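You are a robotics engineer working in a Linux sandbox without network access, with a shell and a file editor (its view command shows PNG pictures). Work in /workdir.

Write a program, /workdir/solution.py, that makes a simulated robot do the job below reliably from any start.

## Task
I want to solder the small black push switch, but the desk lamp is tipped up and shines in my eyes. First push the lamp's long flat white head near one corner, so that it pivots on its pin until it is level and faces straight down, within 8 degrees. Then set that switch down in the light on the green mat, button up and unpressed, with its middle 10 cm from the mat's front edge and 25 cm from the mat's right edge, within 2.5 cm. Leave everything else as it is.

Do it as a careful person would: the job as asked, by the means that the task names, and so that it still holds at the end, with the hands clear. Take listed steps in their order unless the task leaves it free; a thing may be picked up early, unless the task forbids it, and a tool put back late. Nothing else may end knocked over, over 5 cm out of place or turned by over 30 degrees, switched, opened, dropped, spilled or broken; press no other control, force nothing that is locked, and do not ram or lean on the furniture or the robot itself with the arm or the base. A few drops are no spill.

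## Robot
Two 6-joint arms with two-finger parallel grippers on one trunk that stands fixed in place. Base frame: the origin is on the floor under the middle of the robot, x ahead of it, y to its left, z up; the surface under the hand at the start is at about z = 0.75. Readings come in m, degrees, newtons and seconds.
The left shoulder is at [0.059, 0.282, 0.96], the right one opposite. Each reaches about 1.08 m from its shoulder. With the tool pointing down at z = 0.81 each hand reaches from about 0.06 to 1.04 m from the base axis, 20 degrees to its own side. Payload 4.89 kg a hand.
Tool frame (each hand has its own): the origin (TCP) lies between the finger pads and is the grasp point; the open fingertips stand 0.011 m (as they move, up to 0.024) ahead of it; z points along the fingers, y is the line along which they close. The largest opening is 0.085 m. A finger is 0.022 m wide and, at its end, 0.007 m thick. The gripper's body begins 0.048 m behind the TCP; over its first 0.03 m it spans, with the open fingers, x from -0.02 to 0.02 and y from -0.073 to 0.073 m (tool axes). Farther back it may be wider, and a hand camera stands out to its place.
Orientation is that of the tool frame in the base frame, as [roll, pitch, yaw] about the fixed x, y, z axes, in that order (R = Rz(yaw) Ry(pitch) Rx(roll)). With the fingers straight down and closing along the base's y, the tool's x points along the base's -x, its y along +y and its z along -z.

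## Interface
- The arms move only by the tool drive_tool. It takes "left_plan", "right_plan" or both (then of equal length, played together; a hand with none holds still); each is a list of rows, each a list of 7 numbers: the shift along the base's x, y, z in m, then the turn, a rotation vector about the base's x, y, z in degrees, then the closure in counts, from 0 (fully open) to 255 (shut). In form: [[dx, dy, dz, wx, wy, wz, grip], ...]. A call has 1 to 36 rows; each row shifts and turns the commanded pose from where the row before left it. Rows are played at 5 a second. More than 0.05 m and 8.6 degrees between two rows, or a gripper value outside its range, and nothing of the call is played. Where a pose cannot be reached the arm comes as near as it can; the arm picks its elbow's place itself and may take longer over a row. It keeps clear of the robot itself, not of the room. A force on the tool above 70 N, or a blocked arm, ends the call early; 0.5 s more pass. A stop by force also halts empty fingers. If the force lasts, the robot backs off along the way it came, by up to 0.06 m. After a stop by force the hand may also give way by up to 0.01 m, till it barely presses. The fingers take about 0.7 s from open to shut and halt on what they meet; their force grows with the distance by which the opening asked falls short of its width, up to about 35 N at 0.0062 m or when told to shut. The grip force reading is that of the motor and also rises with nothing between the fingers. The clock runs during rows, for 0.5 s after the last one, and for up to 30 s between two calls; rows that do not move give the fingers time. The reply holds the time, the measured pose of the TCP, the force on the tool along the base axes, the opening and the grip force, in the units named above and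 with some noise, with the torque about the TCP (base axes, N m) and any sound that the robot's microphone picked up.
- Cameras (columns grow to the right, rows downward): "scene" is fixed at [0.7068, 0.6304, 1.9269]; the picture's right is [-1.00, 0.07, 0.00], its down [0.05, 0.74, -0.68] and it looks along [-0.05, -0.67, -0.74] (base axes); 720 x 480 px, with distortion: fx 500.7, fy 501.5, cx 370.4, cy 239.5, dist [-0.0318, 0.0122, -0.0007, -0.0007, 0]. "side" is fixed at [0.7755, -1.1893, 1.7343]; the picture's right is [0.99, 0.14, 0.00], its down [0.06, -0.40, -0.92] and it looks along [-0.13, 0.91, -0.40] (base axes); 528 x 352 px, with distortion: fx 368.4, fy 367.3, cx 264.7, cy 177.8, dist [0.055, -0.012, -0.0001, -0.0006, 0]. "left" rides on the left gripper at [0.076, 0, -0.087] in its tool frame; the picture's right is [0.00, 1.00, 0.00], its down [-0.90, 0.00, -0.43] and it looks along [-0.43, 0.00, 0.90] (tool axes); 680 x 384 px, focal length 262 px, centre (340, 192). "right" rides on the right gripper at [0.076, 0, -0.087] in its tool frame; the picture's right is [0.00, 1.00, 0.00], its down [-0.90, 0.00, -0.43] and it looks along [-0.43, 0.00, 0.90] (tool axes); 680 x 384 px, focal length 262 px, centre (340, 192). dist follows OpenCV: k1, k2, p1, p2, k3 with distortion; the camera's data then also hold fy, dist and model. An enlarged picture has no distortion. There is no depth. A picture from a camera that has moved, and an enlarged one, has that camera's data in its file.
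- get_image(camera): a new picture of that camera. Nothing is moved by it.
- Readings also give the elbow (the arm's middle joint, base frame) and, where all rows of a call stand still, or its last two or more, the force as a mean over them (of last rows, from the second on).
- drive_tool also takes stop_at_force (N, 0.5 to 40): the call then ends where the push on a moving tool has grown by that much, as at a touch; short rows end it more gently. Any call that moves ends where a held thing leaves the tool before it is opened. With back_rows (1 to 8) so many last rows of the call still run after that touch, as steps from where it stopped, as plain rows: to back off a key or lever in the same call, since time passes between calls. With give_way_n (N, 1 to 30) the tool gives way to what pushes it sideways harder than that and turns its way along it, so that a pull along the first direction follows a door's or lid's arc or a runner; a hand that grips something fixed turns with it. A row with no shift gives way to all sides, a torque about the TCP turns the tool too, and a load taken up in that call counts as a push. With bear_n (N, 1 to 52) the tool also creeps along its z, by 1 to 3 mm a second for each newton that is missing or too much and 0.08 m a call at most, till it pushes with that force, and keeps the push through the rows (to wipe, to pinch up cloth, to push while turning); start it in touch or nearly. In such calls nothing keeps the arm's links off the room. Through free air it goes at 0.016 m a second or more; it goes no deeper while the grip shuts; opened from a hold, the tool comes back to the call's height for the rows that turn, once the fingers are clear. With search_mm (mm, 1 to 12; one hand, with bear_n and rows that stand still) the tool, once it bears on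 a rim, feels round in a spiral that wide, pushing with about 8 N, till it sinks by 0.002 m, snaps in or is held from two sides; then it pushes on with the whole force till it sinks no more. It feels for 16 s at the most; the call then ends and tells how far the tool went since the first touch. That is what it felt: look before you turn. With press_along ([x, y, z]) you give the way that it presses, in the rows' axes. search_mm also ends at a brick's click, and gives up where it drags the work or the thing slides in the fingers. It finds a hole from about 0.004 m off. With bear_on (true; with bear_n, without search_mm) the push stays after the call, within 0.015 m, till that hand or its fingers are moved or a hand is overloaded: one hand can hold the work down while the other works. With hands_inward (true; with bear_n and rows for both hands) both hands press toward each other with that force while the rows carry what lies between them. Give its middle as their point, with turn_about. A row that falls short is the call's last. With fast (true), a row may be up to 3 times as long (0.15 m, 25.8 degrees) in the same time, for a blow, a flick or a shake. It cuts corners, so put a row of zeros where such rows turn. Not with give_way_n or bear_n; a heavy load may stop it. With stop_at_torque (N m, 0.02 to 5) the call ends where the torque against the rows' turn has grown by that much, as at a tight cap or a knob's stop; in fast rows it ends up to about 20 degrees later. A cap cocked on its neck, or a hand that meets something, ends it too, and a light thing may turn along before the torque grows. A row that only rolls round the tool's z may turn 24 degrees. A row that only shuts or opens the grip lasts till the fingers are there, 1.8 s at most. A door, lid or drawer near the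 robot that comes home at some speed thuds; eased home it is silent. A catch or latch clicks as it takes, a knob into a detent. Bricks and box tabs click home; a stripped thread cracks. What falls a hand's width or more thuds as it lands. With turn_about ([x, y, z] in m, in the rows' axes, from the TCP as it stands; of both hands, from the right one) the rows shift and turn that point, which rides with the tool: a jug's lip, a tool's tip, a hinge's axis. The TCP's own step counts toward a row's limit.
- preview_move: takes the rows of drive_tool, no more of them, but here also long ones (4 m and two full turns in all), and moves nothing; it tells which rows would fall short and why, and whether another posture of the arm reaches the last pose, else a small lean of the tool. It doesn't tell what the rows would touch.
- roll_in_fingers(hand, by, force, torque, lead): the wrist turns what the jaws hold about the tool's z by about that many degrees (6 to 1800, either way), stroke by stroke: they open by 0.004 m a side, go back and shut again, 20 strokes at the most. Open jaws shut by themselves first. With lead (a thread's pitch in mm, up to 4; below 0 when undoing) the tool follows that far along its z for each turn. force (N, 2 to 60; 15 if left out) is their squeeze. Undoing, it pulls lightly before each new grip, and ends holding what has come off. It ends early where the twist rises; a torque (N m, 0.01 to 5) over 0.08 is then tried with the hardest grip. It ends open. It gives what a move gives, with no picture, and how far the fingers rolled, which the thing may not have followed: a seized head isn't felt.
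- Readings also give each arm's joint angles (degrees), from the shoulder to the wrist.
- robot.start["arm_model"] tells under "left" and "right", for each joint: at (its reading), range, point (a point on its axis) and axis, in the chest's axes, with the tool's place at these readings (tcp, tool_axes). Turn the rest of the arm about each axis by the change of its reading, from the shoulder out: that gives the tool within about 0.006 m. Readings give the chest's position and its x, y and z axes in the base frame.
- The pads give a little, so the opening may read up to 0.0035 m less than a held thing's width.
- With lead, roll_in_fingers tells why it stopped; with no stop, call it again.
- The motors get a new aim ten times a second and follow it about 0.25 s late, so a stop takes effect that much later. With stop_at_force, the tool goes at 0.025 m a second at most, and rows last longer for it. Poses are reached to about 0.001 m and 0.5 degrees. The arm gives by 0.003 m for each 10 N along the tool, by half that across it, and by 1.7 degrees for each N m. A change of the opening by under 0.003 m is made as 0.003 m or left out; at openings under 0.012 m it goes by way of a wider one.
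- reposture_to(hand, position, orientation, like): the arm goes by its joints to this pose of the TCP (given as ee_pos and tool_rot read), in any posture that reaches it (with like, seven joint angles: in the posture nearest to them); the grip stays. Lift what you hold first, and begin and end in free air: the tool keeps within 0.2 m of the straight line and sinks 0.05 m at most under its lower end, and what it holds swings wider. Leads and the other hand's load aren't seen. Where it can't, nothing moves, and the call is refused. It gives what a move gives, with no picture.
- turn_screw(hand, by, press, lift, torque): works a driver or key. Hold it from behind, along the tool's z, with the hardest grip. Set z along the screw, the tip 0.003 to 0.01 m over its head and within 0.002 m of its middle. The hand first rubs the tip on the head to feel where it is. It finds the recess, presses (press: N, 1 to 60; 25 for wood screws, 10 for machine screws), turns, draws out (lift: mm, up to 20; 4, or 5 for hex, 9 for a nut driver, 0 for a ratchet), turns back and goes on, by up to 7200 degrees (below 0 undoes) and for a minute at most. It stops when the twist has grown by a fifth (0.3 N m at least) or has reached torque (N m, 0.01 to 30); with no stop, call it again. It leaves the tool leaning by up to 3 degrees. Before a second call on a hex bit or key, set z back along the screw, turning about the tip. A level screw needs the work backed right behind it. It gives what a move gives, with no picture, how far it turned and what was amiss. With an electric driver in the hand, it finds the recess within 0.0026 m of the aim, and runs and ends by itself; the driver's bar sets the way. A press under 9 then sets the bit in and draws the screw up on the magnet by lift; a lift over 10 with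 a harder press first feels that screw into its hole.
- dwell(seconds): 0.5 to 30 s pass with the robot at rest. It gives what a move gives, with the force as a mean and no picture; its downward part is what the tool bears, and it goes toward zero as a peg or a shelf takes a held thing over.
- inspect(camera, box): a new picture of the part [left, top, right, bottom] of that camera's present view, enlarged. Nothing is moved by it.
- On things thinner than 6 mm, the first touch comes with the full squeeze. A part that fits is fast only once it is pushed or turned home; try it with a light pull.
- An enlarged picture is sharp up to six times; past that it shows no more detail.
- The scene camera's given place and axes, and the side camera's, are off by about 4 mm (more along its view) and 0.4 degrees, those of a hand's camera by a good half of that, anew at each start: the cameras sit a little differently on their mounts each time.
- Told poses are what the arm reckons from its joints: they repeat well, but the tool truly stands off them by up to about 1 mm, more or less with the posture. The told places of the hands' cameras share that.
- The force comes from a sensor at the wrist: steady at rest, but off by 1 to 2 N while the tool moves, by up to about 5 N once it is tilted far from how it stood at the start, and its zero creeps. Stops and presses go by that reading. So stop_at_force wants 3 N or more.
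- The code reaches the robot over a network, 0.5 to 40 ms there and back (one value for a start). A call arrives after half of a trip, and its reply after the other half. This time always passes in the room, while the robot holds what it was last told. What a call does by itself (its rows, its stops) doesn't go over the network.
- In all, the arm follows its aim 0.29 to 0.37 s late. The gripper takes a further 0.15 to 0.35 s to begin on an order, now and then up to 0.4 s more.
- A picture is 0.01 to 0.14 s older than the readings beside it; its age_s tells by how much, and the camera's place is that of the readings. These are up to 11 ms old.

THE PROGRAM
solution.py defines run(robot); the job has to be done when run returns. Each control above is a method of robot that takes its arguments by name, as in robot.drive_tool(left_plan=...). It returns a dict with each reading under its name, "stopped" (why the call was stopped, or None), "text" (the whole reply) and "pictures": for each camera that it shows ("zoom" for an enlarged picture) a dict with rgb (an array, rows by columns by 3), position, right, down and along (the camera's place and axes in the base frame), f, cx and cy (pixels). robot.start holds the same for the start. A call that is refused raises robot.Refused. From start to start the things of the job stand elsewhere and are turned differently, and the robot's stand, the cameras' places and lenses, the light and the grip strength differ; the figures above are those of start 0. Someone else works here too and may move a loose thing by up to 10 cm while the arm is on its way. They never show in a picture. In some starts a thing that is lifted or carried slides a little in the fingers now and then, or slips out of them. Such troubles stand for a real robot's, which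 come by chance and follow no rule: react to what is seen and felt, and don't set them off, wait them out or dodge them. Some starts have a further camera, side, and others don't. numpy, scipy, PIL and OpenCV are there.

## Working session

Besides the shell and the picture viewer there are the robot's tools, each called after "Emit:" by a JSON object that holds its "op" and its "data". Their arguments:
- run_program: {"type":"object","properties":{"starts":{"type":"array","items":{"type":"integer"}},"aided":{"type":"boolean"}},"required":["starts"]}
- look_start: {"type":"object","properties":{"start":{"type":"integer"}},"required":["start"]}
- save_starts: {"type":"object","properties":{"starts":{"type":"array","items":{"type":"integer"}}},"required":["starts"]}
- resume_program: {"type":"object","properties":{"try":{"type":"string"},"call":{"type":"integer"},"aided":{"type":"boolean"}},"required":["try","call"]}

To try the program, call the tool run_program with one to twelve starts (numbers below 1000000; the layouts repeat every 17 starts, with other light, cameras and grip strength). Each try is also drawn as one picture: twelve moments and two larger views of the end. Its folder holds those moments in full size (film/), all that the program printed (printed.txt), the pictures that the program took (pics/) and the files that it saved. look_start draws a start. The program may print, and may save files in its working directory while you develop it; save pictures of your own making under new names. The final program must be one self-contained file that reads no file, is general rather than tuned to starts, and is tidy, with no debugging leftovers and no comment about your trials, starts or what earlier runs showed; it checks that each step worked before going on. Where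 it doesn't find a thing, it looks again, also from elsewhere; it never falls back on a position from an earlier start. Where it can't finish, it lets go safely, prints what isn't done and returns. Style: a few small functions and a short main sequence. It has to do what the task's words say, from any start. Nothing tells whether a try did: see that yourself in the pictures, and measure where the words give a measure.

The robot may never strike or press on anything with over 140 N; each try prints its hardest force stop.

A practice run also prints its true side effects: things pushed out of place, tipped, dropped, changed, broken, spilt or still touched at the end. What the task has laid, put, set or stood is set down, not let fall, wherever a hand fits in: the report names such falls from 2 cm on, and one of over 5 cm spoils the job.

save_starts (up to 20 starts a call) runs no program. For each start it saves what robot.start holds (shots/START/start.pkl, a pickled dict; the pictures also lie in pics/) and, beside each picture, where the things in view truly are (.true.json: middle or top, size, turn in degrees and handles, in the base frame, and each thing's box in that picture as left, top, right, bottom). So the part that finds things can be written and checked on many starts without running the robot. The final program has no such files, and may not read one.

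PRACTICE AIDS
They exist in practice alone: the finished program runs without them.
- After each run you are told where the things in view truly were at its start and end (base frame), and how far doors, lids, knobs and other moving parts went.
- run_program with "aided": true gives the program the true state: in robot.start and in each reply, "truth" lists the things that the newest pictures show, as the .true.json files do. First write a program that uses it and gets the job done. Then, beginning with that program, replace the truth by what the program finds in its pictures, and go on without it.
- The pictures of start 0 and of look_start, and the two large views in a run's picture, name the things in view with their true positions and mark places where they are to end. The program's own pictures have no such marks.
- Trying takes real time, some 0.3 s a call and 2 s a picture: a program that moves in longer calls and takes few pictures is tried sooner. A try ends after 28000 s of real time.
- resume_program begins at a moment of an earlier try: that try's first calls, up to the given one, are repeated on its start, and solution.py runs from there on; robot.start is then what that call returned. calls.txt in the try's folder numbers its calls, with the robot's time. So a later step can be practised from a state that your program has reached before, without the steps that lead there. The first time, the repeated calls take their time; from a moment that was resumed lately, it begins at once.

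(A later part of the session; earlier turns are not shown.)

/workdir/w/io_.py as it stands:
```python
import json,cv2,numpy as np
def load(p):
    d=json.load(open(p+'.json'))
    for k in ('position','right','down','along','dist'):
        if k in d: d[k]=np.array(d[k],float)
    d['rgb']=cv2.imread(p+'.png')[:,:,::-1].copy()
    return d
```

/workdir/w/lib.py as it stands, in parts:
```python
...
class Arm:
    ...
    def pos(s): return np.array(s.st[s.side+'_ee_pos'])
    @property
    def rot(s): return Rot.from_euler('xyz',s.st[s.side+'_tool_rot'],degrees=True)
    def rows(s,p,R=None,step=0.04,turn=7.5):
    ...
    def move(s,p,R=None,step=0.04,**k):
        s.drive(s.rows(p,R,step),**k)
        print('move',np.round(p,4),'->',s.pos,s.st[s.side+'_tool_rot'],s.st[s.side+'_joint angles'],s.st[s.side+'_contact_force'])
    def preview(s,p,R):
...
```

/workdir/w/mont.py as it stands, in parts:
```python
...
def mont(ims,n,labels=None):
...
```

View /workdir/w/m.png

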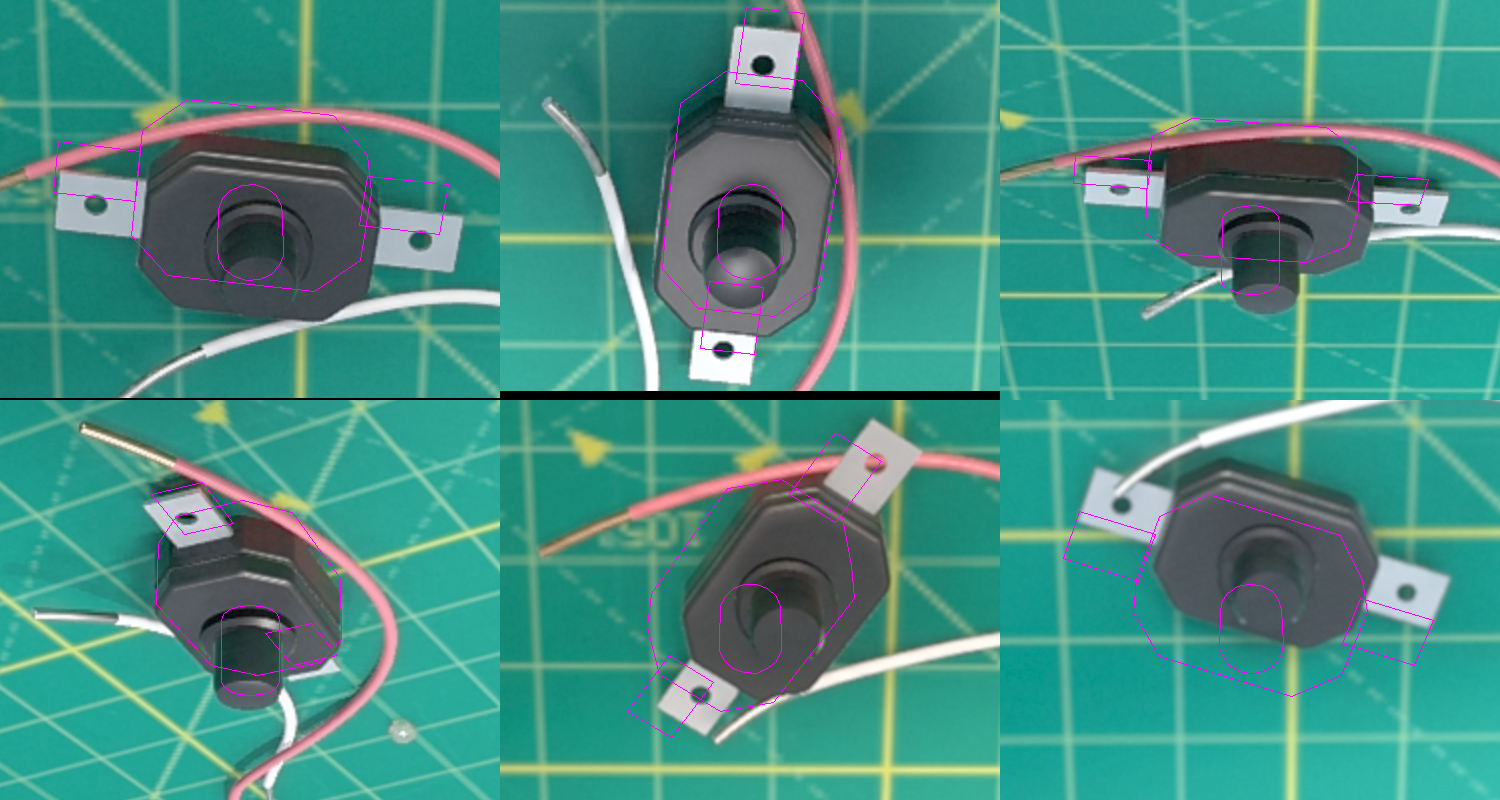

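```bash
cd /workdir && cat > solution.py <<'E'
"""Level the desk lamp's head with a fingertip, then set the push switch on its spot on the mat."""
from collections import namedtuple

import cv2
import numpy as np
from scipy import ndimage
from scipy.optimize import least_squares
from scipy.spatial.transform import Rotation

UP = np.array([0.0, 0.0, 1.0])
FINGERS_DOWN = Rotation.from_euler("y", 180, degrees=True)
OPEN, AJAR, SHUT = 0, 178, 255
TIP_AHEAD, TIP_HALF_WIDTH = 0.024, 0.011
CAMERA_IN_TOOL = np.array([0.076, 0.0, -0.087])

DESK_Z = 0.753
FROM_FRONT, FROM_RIGHT = 0.10, 0.25

HEAD_WIDTH, HEAD_THICK, HEAD_ROUND = 0.070, 0.019, 0.005
BODY_LENGTH, BODY_WIDTH, BODY_HEIGHT, BODY_CHAMFER = 0.018, 0.0125, 0.006, 0.0032
BUTTON_RADIUS, BUTTON_TOP = 0.0026, 0.012
TAB_END, TAB_WIDTH, TAB_HEIGHT = 0.0155, 0.005, 0.003

Mat = namedtuple("Mat", "corner back left depth width")
Head = namedtuple("Head", "end along back tilt")
Switch = namedtuple("Switch", "place yaw score")


class Unfinished(Exception):
    """A step could not be done."""


def unit(v):
    return v / np.linalg.norm(v, axis=-1, keepdims=True)


def turn(axis, degrees):
    return Rotation.from_rotvec(np.multiply(axis, degrees), degrees=True)


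def heading(v):
    return np.degrees(np.arctan2(v[1], v[0]))


def tool(yaw=0.0, pitch=0.0):
    """Fingers down, raised by pitch toward the direction yaw."""
    return turn(UP, yaw) * turn([0, -1, 0], pitch) * FINGERS_DOWN


class Hand:
    """One arm, with the pose that it was last told."""

    def __init__(self, robot, side):
        self.robot, self.side, self.reply, self.grip = robot, side, robot.start, OPEN
        self.home = self.read("ee_pos")
        self.take_measured_pose()

    def read(self, name):
        return np.array(self.reply[f"{self.side}_{name}"])

    def take_measured_pose(self):
        self.pos = self.read("ee_pos")
        self.rot = Rotation.from_euler("xyz", self.read("tool_rot"), degrees=True)

    def move(self, *points, rot=None, step=0.04, **options):
        """Go through the points; False if the arm was stopped or fell short."""
        rows = []
        for point in points:
            shift = point - self.pos
            spin = np.zeros(3) if rot is None else (rot * self.rot.inv()).as_rotvec(degrees=True)
            n = int(np.ceil(max(np.linalg.norm(shift) / step, np.linalg.norm(spin) / 7.5, 1)))
            rows += [[*(shift / n).tolist(), *(spin / n).tolist(), self.grip]] * n
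            self.pos, self.rot = np.array(point), self.rot if rot is None else rot
        for i in range(0, len(rows), 36):
            self.reply = self.robot.drive_tool(**{f"{self.side}_plan": rows[i:i + 36]}, **options)
            if self.reply["stopped"]:
                break
        arrived = not self.reply["stopped"] and np.linalg.norm(self.read("ee_pos") - self.pos) < 0.008
        if not arrived:
            self.take_measured_pose()
        return arrived

    def go(self, *points, **how):
        if not self.move(*points, **how):
            raise Unfinished(f"the {self.side} hand did not get to {np.round(points[-1], 3)}")

    def set_grip(self, grip):
        self.grip = grip
        self.move(self.pos)
        return float(self.read("gripper_width"))

    def picture(self):
        return self.robot.get_image(camera=self.side)["pictures"][self.side]

    def look_from(self, eye, rot):
        self.go(eye - rot.apply(CAMERA_IN_TOOL), rot=rot)
        return self.picture()

    def enlarge(self, pic, point, size):
        """An enlarged picture of what lies within size of the point in pic, the present view."""
        half = max(32, size * pic["f"] / ((point - pic["position"]) @ pic["along"]))
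        limit = np.array(pic["rgb"].shape[1::-1])
        middle = np.clip(project(pic, point), half, limit - half)
        box = [int(v) for v in (*(middle - half), *(middle + half))]
        return self.robot.inspect(camera=self.side, box=box)["pictures"]["zoom"]


def rays(pic, pixels):
    u, v = (np.reshape(pixels, (-1, 2)) + 0.5 - [pic["cx"], pic["cy"]]).T / pic["f"]
    return unit(pic["along"] + np.outer(u, pic["right"]) + np.outer(v, pic["down"]))


def project(pic, points):
    d = points - pic["position"]
    flat = np.stack([d @ pic["right"], d @ pic["down"]], -1) / np.maximum(d @ pic["along"], 1e-3)[..., None]
    return flat * pic["f"] + [pic["cx"] - 0.5, pic["cy"] - 0.5]


def on_plane(pic, pixels, z):
    d = rays(pic, pixels)
    return pic["position"] + d * (z - pic["position"][2]) / d[:, 2:]


def top_view(pic, corner, across, down, shape):
    """The picture resampled on a level grid, and which of its cells the picture shows."""
    rows, cols = np.indices(shape)[..., None]
    pixels = project(pic, corner + cols * across + rows * down).astype(np.float32)
    seen = ((pixels > 0) & (pixels < np.subtract(pic["rgb"].shape[1::-1], 1))).all(-1)
    return cv2.remap(pic["rgb"], pixels, None, cv2.INTER_LINEAR).astype(np.float32), seen


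# ---------------------------------------------------------------- the mat

def is_green(rgb):
    r, g, b = np.moveaxis(rgb.astype(np.float32), -1, 0)
    return (g > 1.45 * r + 8) & (g > 0.95 * b)


def fit_mat(pics):
    """The rectangle round the largest green patch of each picture, or None."""
    outline = []
    for pic in pics:
        green = cv2.morphologyEx(np.uint8(is_green(pic["rgb"])), cv2.MORPH_CLOSE, np.ones((5, 5)))
        green = cv2.morphologyEx(green, cv2.MORPH_OPEN, np.ones((5, 5)))
        patches = cv2.findContours(green, cv2.RETR_EXTERNAL, cv2.CHAIN_APPROX_NONE)[0]
        patch = max(patches, key=cv2.contourArea, default=None)
        if patch is not None and cv2.contourArea(patch) > 4000:
            outline.append(on_plane(pic, patch, DESK_Z))
    if not outline:
        return None
    outline = np.vstack(outline)
    angle = (cv2.minAreaRect(np.float32(outline[:, :2]))[2] + 45) % 90 - 45
    axes = turn(UP, angle).as_matrix()
    low, high = np.percentile(outline @ axes, [3, 97], axis=0)
    mat = Mat(axes @ low, axes[:, 0], axes[:, 1], *(high - low)[:2])
    return mat if abs(mat.depth - 0.45) < 0.03 and abs(mat.width - 0.60) < 0.03 else None


def on_mat(mat, from_front, from_right, height=0.0):
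    return mat.corner + from_front * mat.back + from_right * mat.left + height * UP


def find_mat(hand):
    pics = [hand.robot.start["pictures"][side] for side in ("left", "right")]
    for y in (-0.3, -0.1, 0.05):
        if fit_mat(pics):
            break
        pics = pics[-1:] + [hand.look_from(np.array([0.42, y, 1.35]), tool(pitch=15))]
    mat = fit_mat(pics)
    if not mat:
        raise Unfinished("the mat was not found")
    return mat


# ---------------------------------------------------------------- the lamp

def head_blob(rgb, slope):
    """The long, free-standing shape before the smooth blue wall, or None."""
    blue = np.log((rgb[..., 2] + 4) / (rgb[..., 0] + 4))
    thing = (slope > 0.08) | (blue < np.median(blue) - 0.15)
    thing = ndimage.binary_fill_holes(ndimage.binary_closing(thing, np.ones((3, 7))))
    thing = cv2.morphologyEx(np.uint8(thing), cv2.MORPH_OPEN, np.ones((7, 45)))
    _, labels, stats, _ = cv2.connectedComponentsWithStats(thing)
    height, width = thing.shape
    slabs = [(w, i) for i, (x, y, w, h, area) in enumerate(stats)
             if w > max(110, 2.5 * h) and area > 0.6 * w * h and min(x, y, width - x - w, height - y - h) > 8]
    return labels == max(slabs)[1] if slabs else None


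def edge_plane(pic, rise, cols, rows, outward):
    """Outward normal of the plane through the camera and the outermost sharp edge near these pixels."""
    edge = []
    for col, row in zip(cols, rows):
        g = rise[row - outward * np.arange(-3, 7), col]
        k = next((k for k in range(1, 9) if g[k] > max(0.08, g[k + 1]) and g[k] >= g[k - 1]), None)
        if k:
            peak = k + 0.5 * (g[k + 1] - g[k - 1]) / (2 * g[k] - g[k - 1] - g[k + 1])
            edge.append([col, row - outward * (peak - 3)])
    if len(edge) < len(cols) / 2:
        edge = np.c_[cols, rows]
    du, dv, u, v = cv2.fitLine(np.float32(edge), cv2.DIST_L1, 0, 0.01, 0.01).ravel()
    normal = unit(np.cross(*rays(pic, [[u - 50 * du, v - 50 * dv], [u + 50 * du, v + 50 * dv]])))
    return normal * np.sign(normal @ pic["down"]) * outward


def head_outline(pic):
    """The camera's place, the planes that touch the head's long edges and the ray to its free end."""
    rgb = cv2.GaussianBlur(pic["rgb"].astype(np.float32), (0, 0), 0.8)
    rise, run = (np.linalg.norm(g, axis=2) / np.median(rgb) for g in np.gradient(rgb, axis=(0, 1)))
    blob = head_blob(rgb, np.hypot(rise, run))
    if blob is None:
        return None
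    span = np.flatnonzero(blob.any(0))
    cols = span[len(span) // 5:-len(span) // 4]
    rise = cv2.blur(rise, (7, 1))
    planes = [edge_plane(pic, rise, cols, blob[:, cols].argmax(0), -1),
              edge_plane(pic, rise, cols, len(blob) - 1 - blob[::-1, cols].argmax(0), 1)]
    return pic["position"], planes, rays(pic, [span[0] + 2, np.flatnonzero(blob[:, span[0] + 2]).mean()])[0]


def fit_head(outlines):
    """The rounded slab that fits between the outlines' planes (tilt > 0: front edge up), or None."""
    eyes, planes, ends = (np.array(part) for part in zip(*outlines))
    normals = planes.reshape(-1, 3)
    along = np.append(np.linalg.svd(normals[:, :2])[2][-1], 0)
    along *= np.sign(along[1])
    back = np.cross(along, UP)

    def middle(q):
        return q[0] * back + q[1] * UP + (eyes[0] @ along) * along

    def gaps(q):
        faces = turn(along, q[2]).apply([back, UP])
        bulge = np.abs(normals @ faces.T) @ (np.array([HEAD_WIDTH, HEAD_THICK]) / 2 - HEAD_ROUND) + HEAD_ROUND
        return 1000 * (((middle(q) - eyes.repeat(2, 0)) * normals).sum(1) + bulge)

    fits = [least_squares(gaps, [0.8, 1.3, tilt], x_scale=[1e-3, 1e-3, 1]) for tilt in (-30, 0, 30, 50)]
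    best = min(fits, key=lambda fit: fit.cost)
    axis_point = middle(best.x)
    reach = np.linalg.norm(np.cross(axis_point - eyes, along), axis=1) / np.linalg.norm(np.cross(ends, along), axis=1)
    end_at = (eyes + reach[:, None] * ends - axis_point) @ along
    print("  head", best.x.round(4), best.fun.round(2), along.round(3), (end_at + axis_point @ along).round(4))
    if np.abs(best.fun).max() > 1.5 or np.ptp(end_at) > 0.012:
        return None
    return Head(axis_point + end_at.mean() * along, along, back, best.x[2])


def find_head(hand, mat):
    """Look at the lamp's head from above and from below, and from other places if that fails."""
    hand.grip = OPEN
    y = on_mat(mat, mat.depth / 2, mat.width / 2)[1]
    for aside, lower, raised in ((0.0, 0.0, 0), (-0.05, 0.04, 8), (0.03, -0.03, -8)):
        views = (([0.44, y + aside, 1.47 - abs(lower)], 58 + raised), ([0.52, y + aside, 1.13 + lower], 112 + raised))
        outlines = [head_outline(hand.look_from(np.array(eye), tool(pitch=pitch))) for eye, pitch in views]
        head = all(outlines) and fit_head(outlines)
        if head:
            return head
    raise Unfinished("the lamp's head was not found")


def push_head(hand, head, extra):
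    """Press the raised corner at the head's free end down along its arc, and extra (m) past level."""
    rot = tool(heading(head.back) + 20, 68)
    pin = head.end + 0.022 * head.along - 0.002 * UP - rot.apply([TIP_HALF_WIDTH, 0, TIP_AHEAD])
    spot = -np.sign(head.tilt) * 0.022 * head.back + (HEAD_THICK / 2 + 0.002) * UP
    arc = [pin + turn(head.along, tilt).apply(spot) for tilt in np.linspace(head.tilt, 0, 5)]
    arc[-1] -= extra * UP
    clear = pin - 0.11 * head.back + 0.06 * UP
    hand.grip = SHUT
    hand.go(clear, rot=rot)
    hand.go(arc[0] + 0.025 * UP, step=0.025)
    hand.move(*arc, step=0.002, stop_at_force=25)
    print("  pushed", hand.read("ee_pos") - hand.pos, hand.read("contact_force"))
    hand.go(hand.pos + 0.035 * UP, step=0.01)
    hand.go(clear)


def level_lamp(hand, mat):
    head, extra = find_head(hand, mat), 0.002
    for _ in range(5):
        if abs(head.tilt) < 3.5:
            break
        before = head.tilt
        push_head(hand, head, extra)
        head = find_head(hand, mat)
        short_by = 0.022 * np.radians(head.tilt)
        extra = np.clip(extra + short_by if before > 0 and head.tilt > 0 else 2 * 0.002 - extra - short_by * np.sign(before), -0.003, 0.008)
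    if abs(head.tilt) > 7:
        raise Unfinished(f"the lamp's head is still tilted by {head.tilt:.0f} degrees")
    print(f"lamp head level within {abs(head.tilt):.1f} degrees")


# ---------------------------------------------------------------- the switch

def blackness(rgb):
    """1 on black plastic, 0 on the mat, in shade too."""
    green = rgb[..., 1] - rgb[..., 0]
    dull = 1 - np.abs(green) / (0.5 * np.median(green) + 1)
    dim = (1.1 - rgb.max(-1) / (np.median(rgb[..., 1]) + 1)) / 0.3
    return np.clip(2 * dull, 0, 1) * np.clip(dim, 0, 1)


def paleness(rgb):
    """1 on bare metal and on white."""
    return np.clip((rgb.min(-1) / (np.median(rgb[..., 1]) + 1) - 0.6) / 0.25, 0, 1) * (np.ptp(rgb, axis=-1) < 0.3 * rgb.max(-1))


def switch_parts():
    """Corner points of the convex parts: the two tabs, then the body and the button."""
    a, b, c = BODY_LENGTH / 2, BODY_WIDTH / 2, BODY_CHAMFER
    tabs = [[(s * x, y, TAB_HEIGHT) for x in (a, TAB_END) for y in (-TAB_WIDTH / 2, TAB_WIDTH / 2)] for s in (1, -1)]
    body = [(s * x, t * y, z) for s in (1, -1) for t in (1, -1) for x, y in ((a, b - c), (a - c, b)) for z in (0, BODY_HEIGHT)]
    button = [(BUTTON_RADIUS * np.cos(t), BUTTON_RADIUS * np.sin(t), z) for t in np.arange(12) * np.pi / 6 for z in (BODY_HEIGHT, BUTTON_TOP)]
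    return [np.array(part) for part in (*tabs, body, button)]


def draw_switch(rot, slant, cell, size):
    """The black and the pale parts as they show on a level grid at the tabs' height."""
    drawing = np.zeros((size, size, 2), np.float32)
    for part, colour in zip(switch_parts(), ((0, 1), (0, 1), (1, 0), (1, 0))):
        points = rot.apply(part)
        flat = points[:, :2] + np.outer(points[:, 2] - TAB_HEIGHT, slant)
        cv2.fillConvexPoly(drawing, cv2.convexHull(np.int32(16 * (flat / cell + size // 2))), colour, shift=4)
    return drawing


def match_switch(pic, near):
    """The pose at which the switch's drawing agrees best with the picture, within 15 mm of near."""
    cell, field, size = 0.0003, 221, 121
    corner = near + [-cell * (field // 2), -cell * (field // 2), TAB_HEIGHT]
    rgb, _ = top_view(pic, corner, np.array([cell, 0, 0]), np.array([0, cell, 0]), (field, field))
    pale = cv2.morphologyEx(np.float32(paleness(rgb)), cv2.MORPH_OPEN, np.ones((7, 7)))
    shown = np.dstack([blackness(rgb), pale]).astype(np.float32)
    sight = near - pic["position"]
    best = None
    for yaw in range(-90, 90, 3):
        drawing = draw_switch(turn(UP, yaw), -sight[:2] / sight[2], cell, size)
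        score = 1 - cv2.matchTemplate(shown, drawing, cv2.TM_SQDIFF) / drawing.sum()
        _, top, _, at = cv2.minMaxLoc(score)
        if best is None or top > best.score:
            best = Switch(near + cell * np.append(np.add(at, size // 2 - field // 2), 0), yaw, top)
    print("  switch", best.place.round(4), best.yaw, round(best.score, 2))
    return best


def dark_spots(pic, mat):
    """Places on the mat where the picture shows something black of about the switch's size."""
    cell = 0.001
    rgb, seen = top_view(pic, on_mat(mat, 0, 0, TAB_HEIGHT), cell * mat.left, cell * mat.back,
                         (int(mat.depth / cell), int(mat.width / cell)))
    dark = np.zeros(seen.shape, np.uint8)
    dark[seen] = blackness(rgb[seen]) > 0.4
    dark = cv2.morphologyEx(dark, cv2.MORPH_OPEN, np.ones((5, 5)))
    _, _, stats, middles = cv2.connectedComponentsWithStats(dark)
    spots = sorted((abs(np.log(area / 200)), v, u) for (*_, area), (u, v) in zip(stats, middles) if 50 < area < 600)
    return [on_mat(mat, v * cell, u * cell) for _, v, u in spots[:4]]


def spot_switch(hand, mat, pic):
    for spot in dark_spots(pic, mat):
        switch = match_switch(hand.enlarge(pic, spot, 0.035), spot)
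        if switch.score > 0.5:
            return switch
    return None


def find_switch(hand, mat):
    """Look the mat over from one place after another."""
    hand.grip = OPEN
    for from_front, from_right, pitch in ((0.05, 0.25, 15), (0.0, 0.30, 0), (0.1, 0.15, 20), (0.1, 0.36, 20)):
        pic = hand.look_from(on_mat(mat, from_front, from_right, 0.28), tool(heading(mat.back), pitch))
        switch = spot_switch(hand, mat, pic)
        if switch:
            return switch
    raise Unfinished("the switch was not found")


def feel_down(hand, lowest):
    """Go down till the hand touches something, and give the TCP's height there."""
    hand.move(np.append(hand.pos[:2], lowest), step=0.001, stop_at_force=3)
    return hand.pos[2]


def feel_mat(hand, spot):
    """The TCP's height at which the fingertips meet the mat."""
    hand.grip = AJAR
    hand.go(spot + 0.08 * UP, rot=tool())
    hand.go(spot + (TIP_AHEAD + 0.012) * UP, step=0.02)
    height = feel_down(hand, spot[2] + TIP_AHEAD - 0.012)
    hand.go(spot + 0.08 * UP)
    print("  mat touch", height, hand.read("contact_force"))
    return height


def pick_switch(hand, mat, switch, floor):
    hand.grip = AJAR
    for _ in range(4):
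        hand.go(switch.place + 0.075 * UP, rot=tool(switch.yaw))
        pic = hand.picture()
        seen = match_switch(hand.enlarge(pic, switch.place, 0.035), switch.place)
        if seen.score < 0.5:
            return False
        moved = np.linalg.norm(seen.place - switch.place)
        seen = seen._replace(yaw=(seen.yaw - switch.yaw + 90) % 180 - 90 + switch.yaw)
        switch = seen
        if moved < 0.008:
            break
    hand.go(np.append(switch.place[:2], floor + 0.014), rot=tool(switch.yaw), step=0.02)
    touch = feel_down(hand, floor - 0.003)
    print("  touch", touch - floor, hand.read("contact_force"))
    hand.go(np.append(switch.place[:2], max(floor + 0.002, touch + 0.0008)))
    print("  at", hand.read("ee_pos")[2] - floor)
    width = hand.set_grip(SHUT)
    print("  width", width, hand.read("finger_force"), hand.read("contact_force"))
    hand.enlarge(pic, hand.pos - 0.024 * UP + 0.05 * UP, 0.03)
    hand.go(hand.pos + 0.012 * UP, step=0.003)
    print("  width", hand.read("gripper_width"))
    hand.picture()
    return 0.009 < hand.read("gripper_width") < 0.015


def set_down(hand, goal, floor):
    above = np.append(goal[:2], hand.pos[2])
    hand.move(above, step=0.012)
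    print("  width", hand.read("gripper_width"), hand.reply["stopped"])
    hand.picture()
    touch = feel_down(hand, floor - 0.002)
    print("  down", touch - floor)
    hand.set_grip(AJAR)
    hand.go(hand.pos + 0.05 * UP, step=0.015)


def place_switch(hand, mat):
    goal = on_mat(mat, FROM_FRONT, FROM_RIGHT)
    floor = None
    for _ in range(6):
        switch = find_switch(hand, mat)
        off = np.linalg.norm(switch.place - goal)
        if off < 0.012:
            print(f"switch set down {1000 * off:.0f} mm from its spot")
            return
        floor = floor or feel_mat(hand, goal)
        if pick_switch(hand, mat, switch, floor):
            set_down(hand, goal, floor)
        else:
            hand.set_grip(AJAR)
            hand.go(hand.pos + 0.04 * UP)
    raise Unfinished("the switch is not on its spot")


def run(robot):
    hand = Hand(robot, "right")
    try:
        mat = find_mat(hand)
        print("  mat", mat)
        level_lamp(hand, mat)
        place_switch(hand, mat)
    except (Unfinished, robot.Refused) as why:
        print("not done:", why)
    hand.grip = OPEN
    hand.move(np.append(hand.home[:2], hand.pos[2]), hand.home, rot=tool())
E
cat > w/t5.py <<'E'
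import sys,pickle,json;sys.path.insert(0,'w');sys.path.insert(0,'.')
from io_ import *;import solution as S
np.set_printoptions(precision=4,suppress=True,linewidth=200)
for s in range(17):
    d=pickle.load(open(f'shots/{s}/start.pkl','rb'));t=json.load(open(f'shots/{s}/pics/000_scene.true.json'))['things'][2]['top']
    m=S.fit_mat([d['pictures'][k] for k in('left','right')])
    print(s,m and (m.corner-[t[0]-.15,t[1]-.3,.753],round(S.heading(m.back),2),round(m.depth,3),round(m.width,3)))
for r in ('005_start1','005_start3','005_start7'):
    for ks in (['003','006'],['022','025']): S.fit_head([S.head_outline(load(f'runs/{r}/pics/{k}_right')) for k in ks])
for f,c,yaw in (('003_start0/pics/007_zoom',(.78,-.064),-97),('003_start0/pics/009_zoom',(.78,-.064),-97),('004_start0/pics/044_zoom',(.78,-.064),-97),('004_start0/pics/048_zoom',(.78,-.064),-97),('005_start1/pics/032_zoom',(.782,-.119),146),('005_start3/pics/032_zoom',(.901,-.113),-109),('005_start7/pics/032_zoom',(.88,-.011),163)):
    print(c,(yaw+90)%180-90,end='');S.match_switch(load('runs/'+f),np.array([*c,.753]))
for r,x,y in (('005_start1',.541,-.35),('005_start3',.641,-.35),('005_start7',.641,-.25)):
    m=S.Mat(np.array([x,y,.753]),np.eye(3)[0],np.eye(3)[1],.45,.6)
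    print(S.dark_spots(load(f'runs/{r}/pics/029_right'),m))
E
python3 w/t5.py
```

```text
0 (array([-0.0003,  0.0029,  0.    ]), np.float64(0.02), np.float64(0.459), np.float64(0.605))
1 (array([-0.0008, -0.0005,  0.    ]), np.float64(-0.04), np.float64(0.451), np.float64(0.605))
2 (array([ 0.0025, -0.002 ,  0.    ]), np.float64(0.06), np.float64(0.453), np.float64(0.601))
3 (array([-0.0044, -0.001 ,  0.    ]), np.float64(0.12), np.float64(0.446), np.float64(0.597))
4 (array([ 0.0009, -0.001 ,  0.    ]), np.float64(-0.29), np.float64(0.452), np.float64(0.6))
5 (array([-0.0017,  0.0014, -0.    ]), np.float64(-0.16), np.float64(0.452), np.float64(0.597))
6 (array([-0.003 ,  0.0022,  0.    ]), np.float64(-0.01), np.float64(0.455), np.float64(0.599))
7 (array([-0.0027,  0.0015,  0.    ]), np.float64(-0.06), np.float64(0.449), np.float64(0.595))
8 (array([-0.0018,  0.001 ,  0.    ]), np.float64(0.08), np.float64(0.449), np.float64(0.597))
9 (array([-0.0023,  0.0034, -0.    ]), np.float64(0.09), np.float64(0.45), np.float64(0.6))
10 (array([-0.0029,  0.0016,  0.    ]), np.float64(-0.13), np.float64(0.454), np.float64(0.597))
11 (array([-0.001 , -0.0012,  0.    ]), np.float64(-0.07), np.float64(0.452), np.float64(0.599))
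12 (array([-0.0021, -0.0036,  0.    ]), np.float64(0.09), np.float64(0.459), np.float64(0.601))
13 (array([-0.0009,  0.0001,  0.    ]), np.float64(-0.13), np.float64(0.449), np.float64(0.599))
14 (array([0.0014, 0.0016, 0.    ]), np.float64(0.05), np.float64(0.449), np.float64(0.597))
15 (array([-0.0009, -0.0047,  0.    ]), np.float64(-0.09), np.float64(0.452), np.float64(0.602))
16 (array([ 0.0015, -0.0046,  0.    ]), np.float64(0.05), np.float64(0.448), np.float64(0.6))
  head [ 0.8087  1.3365 37.8869] [-0.09 -0.08  0.   -0.01] [-0.002  1.     0.   ] [-0.0936 -0.0936]
  head [0.8093 1.3379 6.8411] [0.34 0.48 0.82 0.74] [-0.002  1.     0.   ] [-0.0927 -0.0945]
  head [ 0.9095  1.333  37.1856] [ 0.41  0.38 -0.09 -0.02] [-0.002  1.    -0.   ] [-0.0942 -0.0942]
  head [0.9104 1.3344 9.0264] [0.47 0.62 0.95 0.84] [-0.  1. -0.] [-0.0925 -0.0943]
  head [ 0.9106  1.3328 39.4502] [ 0.34  0.31 -0.06 -0.  ] [ 0.001  1.    -0.   ] [0.0057 0.0054]
  head [0.9104 1.3338 7.8017] [0.21 0.27 0.4  0.36] [ 0.005  1.    -0.   ] [0.008  0.0097]
(0.78, -0.064) 83  switch [ 0.7824 -0.0634  0.753 ] 84 0.64
(0.78, -0.064) 83  switch [ 0.7803 -0.0637  0.753 ] 84 0.54
(0.78, -0.064) 83  switch [ 0.7827 -0.0625  0.753 ] 84 0.71
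(0.78, -0.064) 83  switch [ 0.7818 -0.0607  0.753 ] 81 0.76
(0.782, -0.119) -34  switch [ 0.7814 -0.1163  0.753 ] -33 0.81
(0.901, -0.113) 71  switch [ 0.8968 -0.1121  0.753 ] 72 0.81
(0.88, -0.011) -17  switch [ 0.877  -0.0101  0.753 ] -18 0.8
[array([ 0.7823, -0.1159,  0.753 ]), array([ 0.6198, -0.323 ,  0.753 ]), array([0.8264, 0.0333, 0.753 ]), array([ 0.6082, -0.2769,  0.753 ])]
[array([ 0.8964, -0.1118,  0.753 ]), array([ 0.7243, -0.2879,  0.753 ]), array([ 0.7356, -0.322 ,  0.753 ]), array([ 0.7765, -0.32  ,  0.753 ])]
[array([ 0.8763, -0.0101,  0.753 ]), array([ 0.8725, -0.2485,  0.753 ]), array([ 0.9005, -0.2485,  0.753 ]), array([ 0.6775, -0.2485,  0.753 ])]
```

Emit:
{"op": "run_program", "data": {"starts": [4,6,9]}}

```text
start 4: the program ran to its end; ended at 98 s after 77 calls; force stops 0; side effects: none; picture: runs/006_start4/film.png
truly, at the start (base frame, m): lamp head middle [0.811, 0.105, 1.337], turned to -38.0 degrees (shut -40.0, open 40.0); push switch middle [0.801, -0.063, 0.756], turned -109.0 degrees; craft mat top [0.691, 0.0, 0.753], turned -90.0 degrees
truly, at the end (base frame, m): lamp head middle [0.81, 0.105, 1.337], turned to -2.5 degrees (shut -40.0, open 40.0); push switch middle [0.801, -0.063, 0.756], turned -109.0 degrees; craft mat top [0.691, 0.0, 0.753], turned -90.0 degrees
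truly, parts that move: lamp head turns from -40 (shut) to 40 (open) degrees: -38 at the start, -38 to -2.5 on the way, -2.5 at the end; glue gun trigger slides from 0 (shut) to 10 (open) mm: -0 at the start, -0 to -0 on the way, -0 at the end; push switch button slides from 0 (shut) to 2 (open) mm: -0 at the start, -0 to -0 on the way, -0 at the end
  mat Mat(corner=array([ 0.54185064, -0.30102636,  0.753     ]), back=array([ 0.99998701, -0.005097  ,  0.        ]), left=array([0.005097  , 0.99998701, 0.        ]), depth=np.float64(0.4517104784311319), width=np.float64(0.5995300704856024))
  head [ 0.8103  1.3385 37.4999] [-0.14 -0.03  0.54  0.48] [0. 1. 0.] [-0.0447 -0.0452]
  pushed [-0.00068502 -0.0003602   0.00391455] [-2.2  0.2  8.1]
  head [0.8097 1.339  6.3228] [0.2  0.29 0.39 0.33] [-0.001  1.     0.   ] [-0.0471 -0.0468]
  pushed [-0.00051118 -0.00080398  0.00412159] [-1.6 -0.3  7.7]
  head [0.8088 1.3386 1.2707] [0.02 0.02 0.03 0.02] [-0.001  1.    -0.   ] [-0.0458 -0.0472]
lamp head level within 1.3 degrees
  switch [0.978  0.2762 0.753 ] -18 -0.1
  switch [ 0.8028 -0.0632  0.753 ] 72 0.88
  mat touch 0.7771 [ 0.   0.2 -0.4]
  switch [ 0.8004 -0.062   0.753 ] 72 0.35
  switch [ 0.8027 -0.0629  0.753 ] 72 0.87
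  switch [ 0.8006 -0.062   0.753 ] 72 0.38
  switch [ 0.8027 -0.0631  0.753 ] 72 0.88
  switch [ 0.8006 -0.0619  0.753 ] 72 0.39
  switch [ 0.8029 -0.0629  0.753 ] 72 0.88
  switch [ 0.8008 -0.0617  0.753 ] 72 0.41
  switch [ 0.8024 -0.063   0.753 ] 72 0.87
  switch [ 0.8006 -0.0618  0.753 ] 72 0.43
  switch [0.9775 0.2754 0.753 ] -12 -0.1
  switch [ 0.8029 -0.0632  0.753 ] 72 0.88
  switch [ 0.8005 -0.0617  0.753 ] 72 0.37
not done: the switch is not on its spot

start 6: the program ran to its end; ended at 86 s after 50 calls; force stops 0; side effects: none; picture: runs/006_start6/film.png
truly, at the start (base frame, m): lamp head middle [0.811, 0.155, 1.337], turned to -38.0 degrees (shut -40.0, open 40.0); push switch middle [0.775, -0.002, 0.757], turned -98.0 degrees; craft mat top [0.691, 0.05, 0.753], turned -90.0 degrees
truly, at the end (base frame, m): lamp head middle [0.81, 0.155, 1.337], turned to 9.8 degrees (shut -40.0, open 40.0); push switch middle [0.775, -0.002, 0.757], turned -98.0 degrees; craft mat top [0.691, 0.05, 0.753], turned -90.0 degrees
truly, parts that move: lamp head turns from -40 (shut) to 40 (open) degrees: -38 at the start, -38 to 14.9 on the way, 9.8 at the end
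  mat Mat(corner=array([ 0.53799506, -0.24780775,  0.753     ]), back=array([ 9.99999991e-01, -1.35954373e-04,  0.00000000e+00]), left=array([1.35954373e-04, 9.99999991e-01, 0.00000000e+00]), depth=np.float64(0.45510702100409706), width=np.float64(0.5989766973286411))
  head [ 0.8105  1.3319 37.576 ] [-0.21 -0.05  0.77  0.69] [-0.001  1.    -0.   ] [0.0034 0.0042]
  pushed [-0.00029582 -0.00106519  0.00223123] [-0.8 -1.5  5.2]
  head [  0.8092   1.3323 -15.0447] [0.19 0.23 0.19 0.15] [-0.001  1.     0.   ] [0.0026 0.0015]
  pushed [ 0.00132874 -0.00156831  0.00665292] [ 3.2 -1.9 12.6]
  head [ 0.8094  1.3322 15.0348] [0.15 0.24 0.39 0.33] [ 0.001  1.    -0.   ] [0.0043 0.0055]
  pushed [-0.00143313 -0.00013373  0.00442893] [-5.4 -2.1  6.4]
  head [ 0.8096  1.3324 -7.1579] [0.12 0.15 0.15 0.12] [-0.001  1.    -0.   ] [0.0033 0.0032]
  pushed [ 0.00146218 -0.00071154  0.003958  ] [ 2.3 -0.7  7.2]
  head [ 0.8094  1.332  12.4471] [0.09 0.13 0.2  0.17] [-0.002  1.     0.   ] [0.0019 0.0032]
  pushed [-0.00147085 -0.00052054  0.00545244] [-5.7 -2.   6.9]
  head [  0.8098   1.3325 -10.3677] [0.13 0.16 0.15 0.12] [-0.002  1.    -0.   ] [0.0029 0.0018]
not done: the lamp's head is still tilted by -10 degrees

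start 9: the program ran to its end; ended at 88 s after 50 calls; force stops 0; side effects: none; picture: runs/006_start9/film.png
truly, at the start (base frame, m): lamp head middle [0.861, 0.055, 1.337], turned to -38.0 degrees (shut -40.0, open 40.0); push switch middle [0.832, -0.122, 0.756], turned 147.0 degrees; craft mat top [0.741, -0.05, 0.753], turned -90.0 degrees
truly, at the end (base frame, m): lamp head middle [0.86, 0.055, 1.337], turned to 7.8 degrees (shut -40.0, open 40.0); push switch middle [0.832, -0.122, 0.756], turned 147.0 degrees; craft mat top [0.741, -0.05, 0.753], turned -90.0 degrees
truly, parts that move: lamp head turns from -40 (shut) to 40 (open) degrees: -38 at the start, -38 to 10.2 on the way, 7.8 at the end
  mat Mat(corner=array([ 0.58866153, -0.34659209,  0.753     ]), back=array([0.99999876, 0.0015718 , 0.        ]), left=array([-0.0015718 ,  0.99999876,  0.        ]), depth=np.float64(0.44979388596778525), width=np.float64(0.6001872190813224))
  head [ 0.8628  1.3323 37.885 ] [-0.15 -0.07  0.45  0.4 ] [-0.001  1.    -0.   ] [-0.0919 -0.0913]
  pushed [-4.43229471e-04  4.33085051e-05  4.30227916e-03] [ 4.2 -0.2  9.3]
  head [ 0.8603  1.3324 -9.7376] [-0.05 -0.06 -0.06 -0.05] [-0.  1. -0.] [-0.0899 -0.0923]
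  pushed [0.00142714 0.00011862 0.00426397] [10.7 -0.7 11.9]
  head [ 0.86    1.3321 14.734 ] [-0.01 -0.01 -0.02 -0.01] [-0.003  1.    -0.   ] [-0.0944 -0.0931]
  pushed [-0.00206055  0.00066213  0.00527475] [-0.1 -1.9  9.8]
  head [  0.8598   1.3323 -10.4797] [0.13 0.16 0.14 0.11] [-0.004  1.     0.   ] [-0.0943 -0.0954]
  pushed [0.00219549 0.00019717 0.0050836 ] [ 8.8 -1.1  9.6]
  head [0.8603 1.3322 9.1958] [0. 0. 0. 0.] [ 0.004  1.    -0.   ] [-0.0883 -0.0881]
  pushed [-0.00043688  0.0005295   0.00593298] [ 1.3 -2.2  9.3]
  head [ 0.8584  1.3324 -8.5259] [-0.14 -0.18 -0.17 -0.13] [-0.  1. -0.] [-0.0897 -0.0909]
not done: the lamp's head is still tilted by -9 degrees
```

```bash
cd /workdir && ls runs/006_start4/pics/*.png | xargs -n1 basename | tr '\n' ' ' | cut -c1-400; cat > w/t6.py <<'E'
import sys,glob;sys.path.insert(0,'w');sys.path.insert(0,'.')
from io_ import *;from mont import *;import solution as S
fs=sorted(glob.glob('runs/006_start4/pics/*.png'))[10:15]
ims=[cv2.imread(f) for f in fs]
p=load(fs[-1][:-4]);rgb=p['rgb'].astype(np.float32)
ims.append(np.uint8(255*np.dstack([S.blackness(rgb),S.paleness(rgb),0*rgb[...,0]])))
cv2.imwrite('w/m.png',mont(ims,2))
E
python3 w/t6.py
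```

```text
000_left.png 000_right.png 000_scene.png 000_side.png 002_right.png 005_right.png 013_right.png 016_right.png 024_right.png 027_right.png 029_right.png 030_zoom.png 031_zoom.png 039_right.png 040_zoom.png 045_right.png 046_zoom.png 049_right.png 050_zoom.png 054_right.png 055_zoom.png 058_right.png 059_zoom.png 063_right.png 064_zoom.png 067_right.png 068_zoom.png 072_right.png 073_zoom.png 076_ri
```

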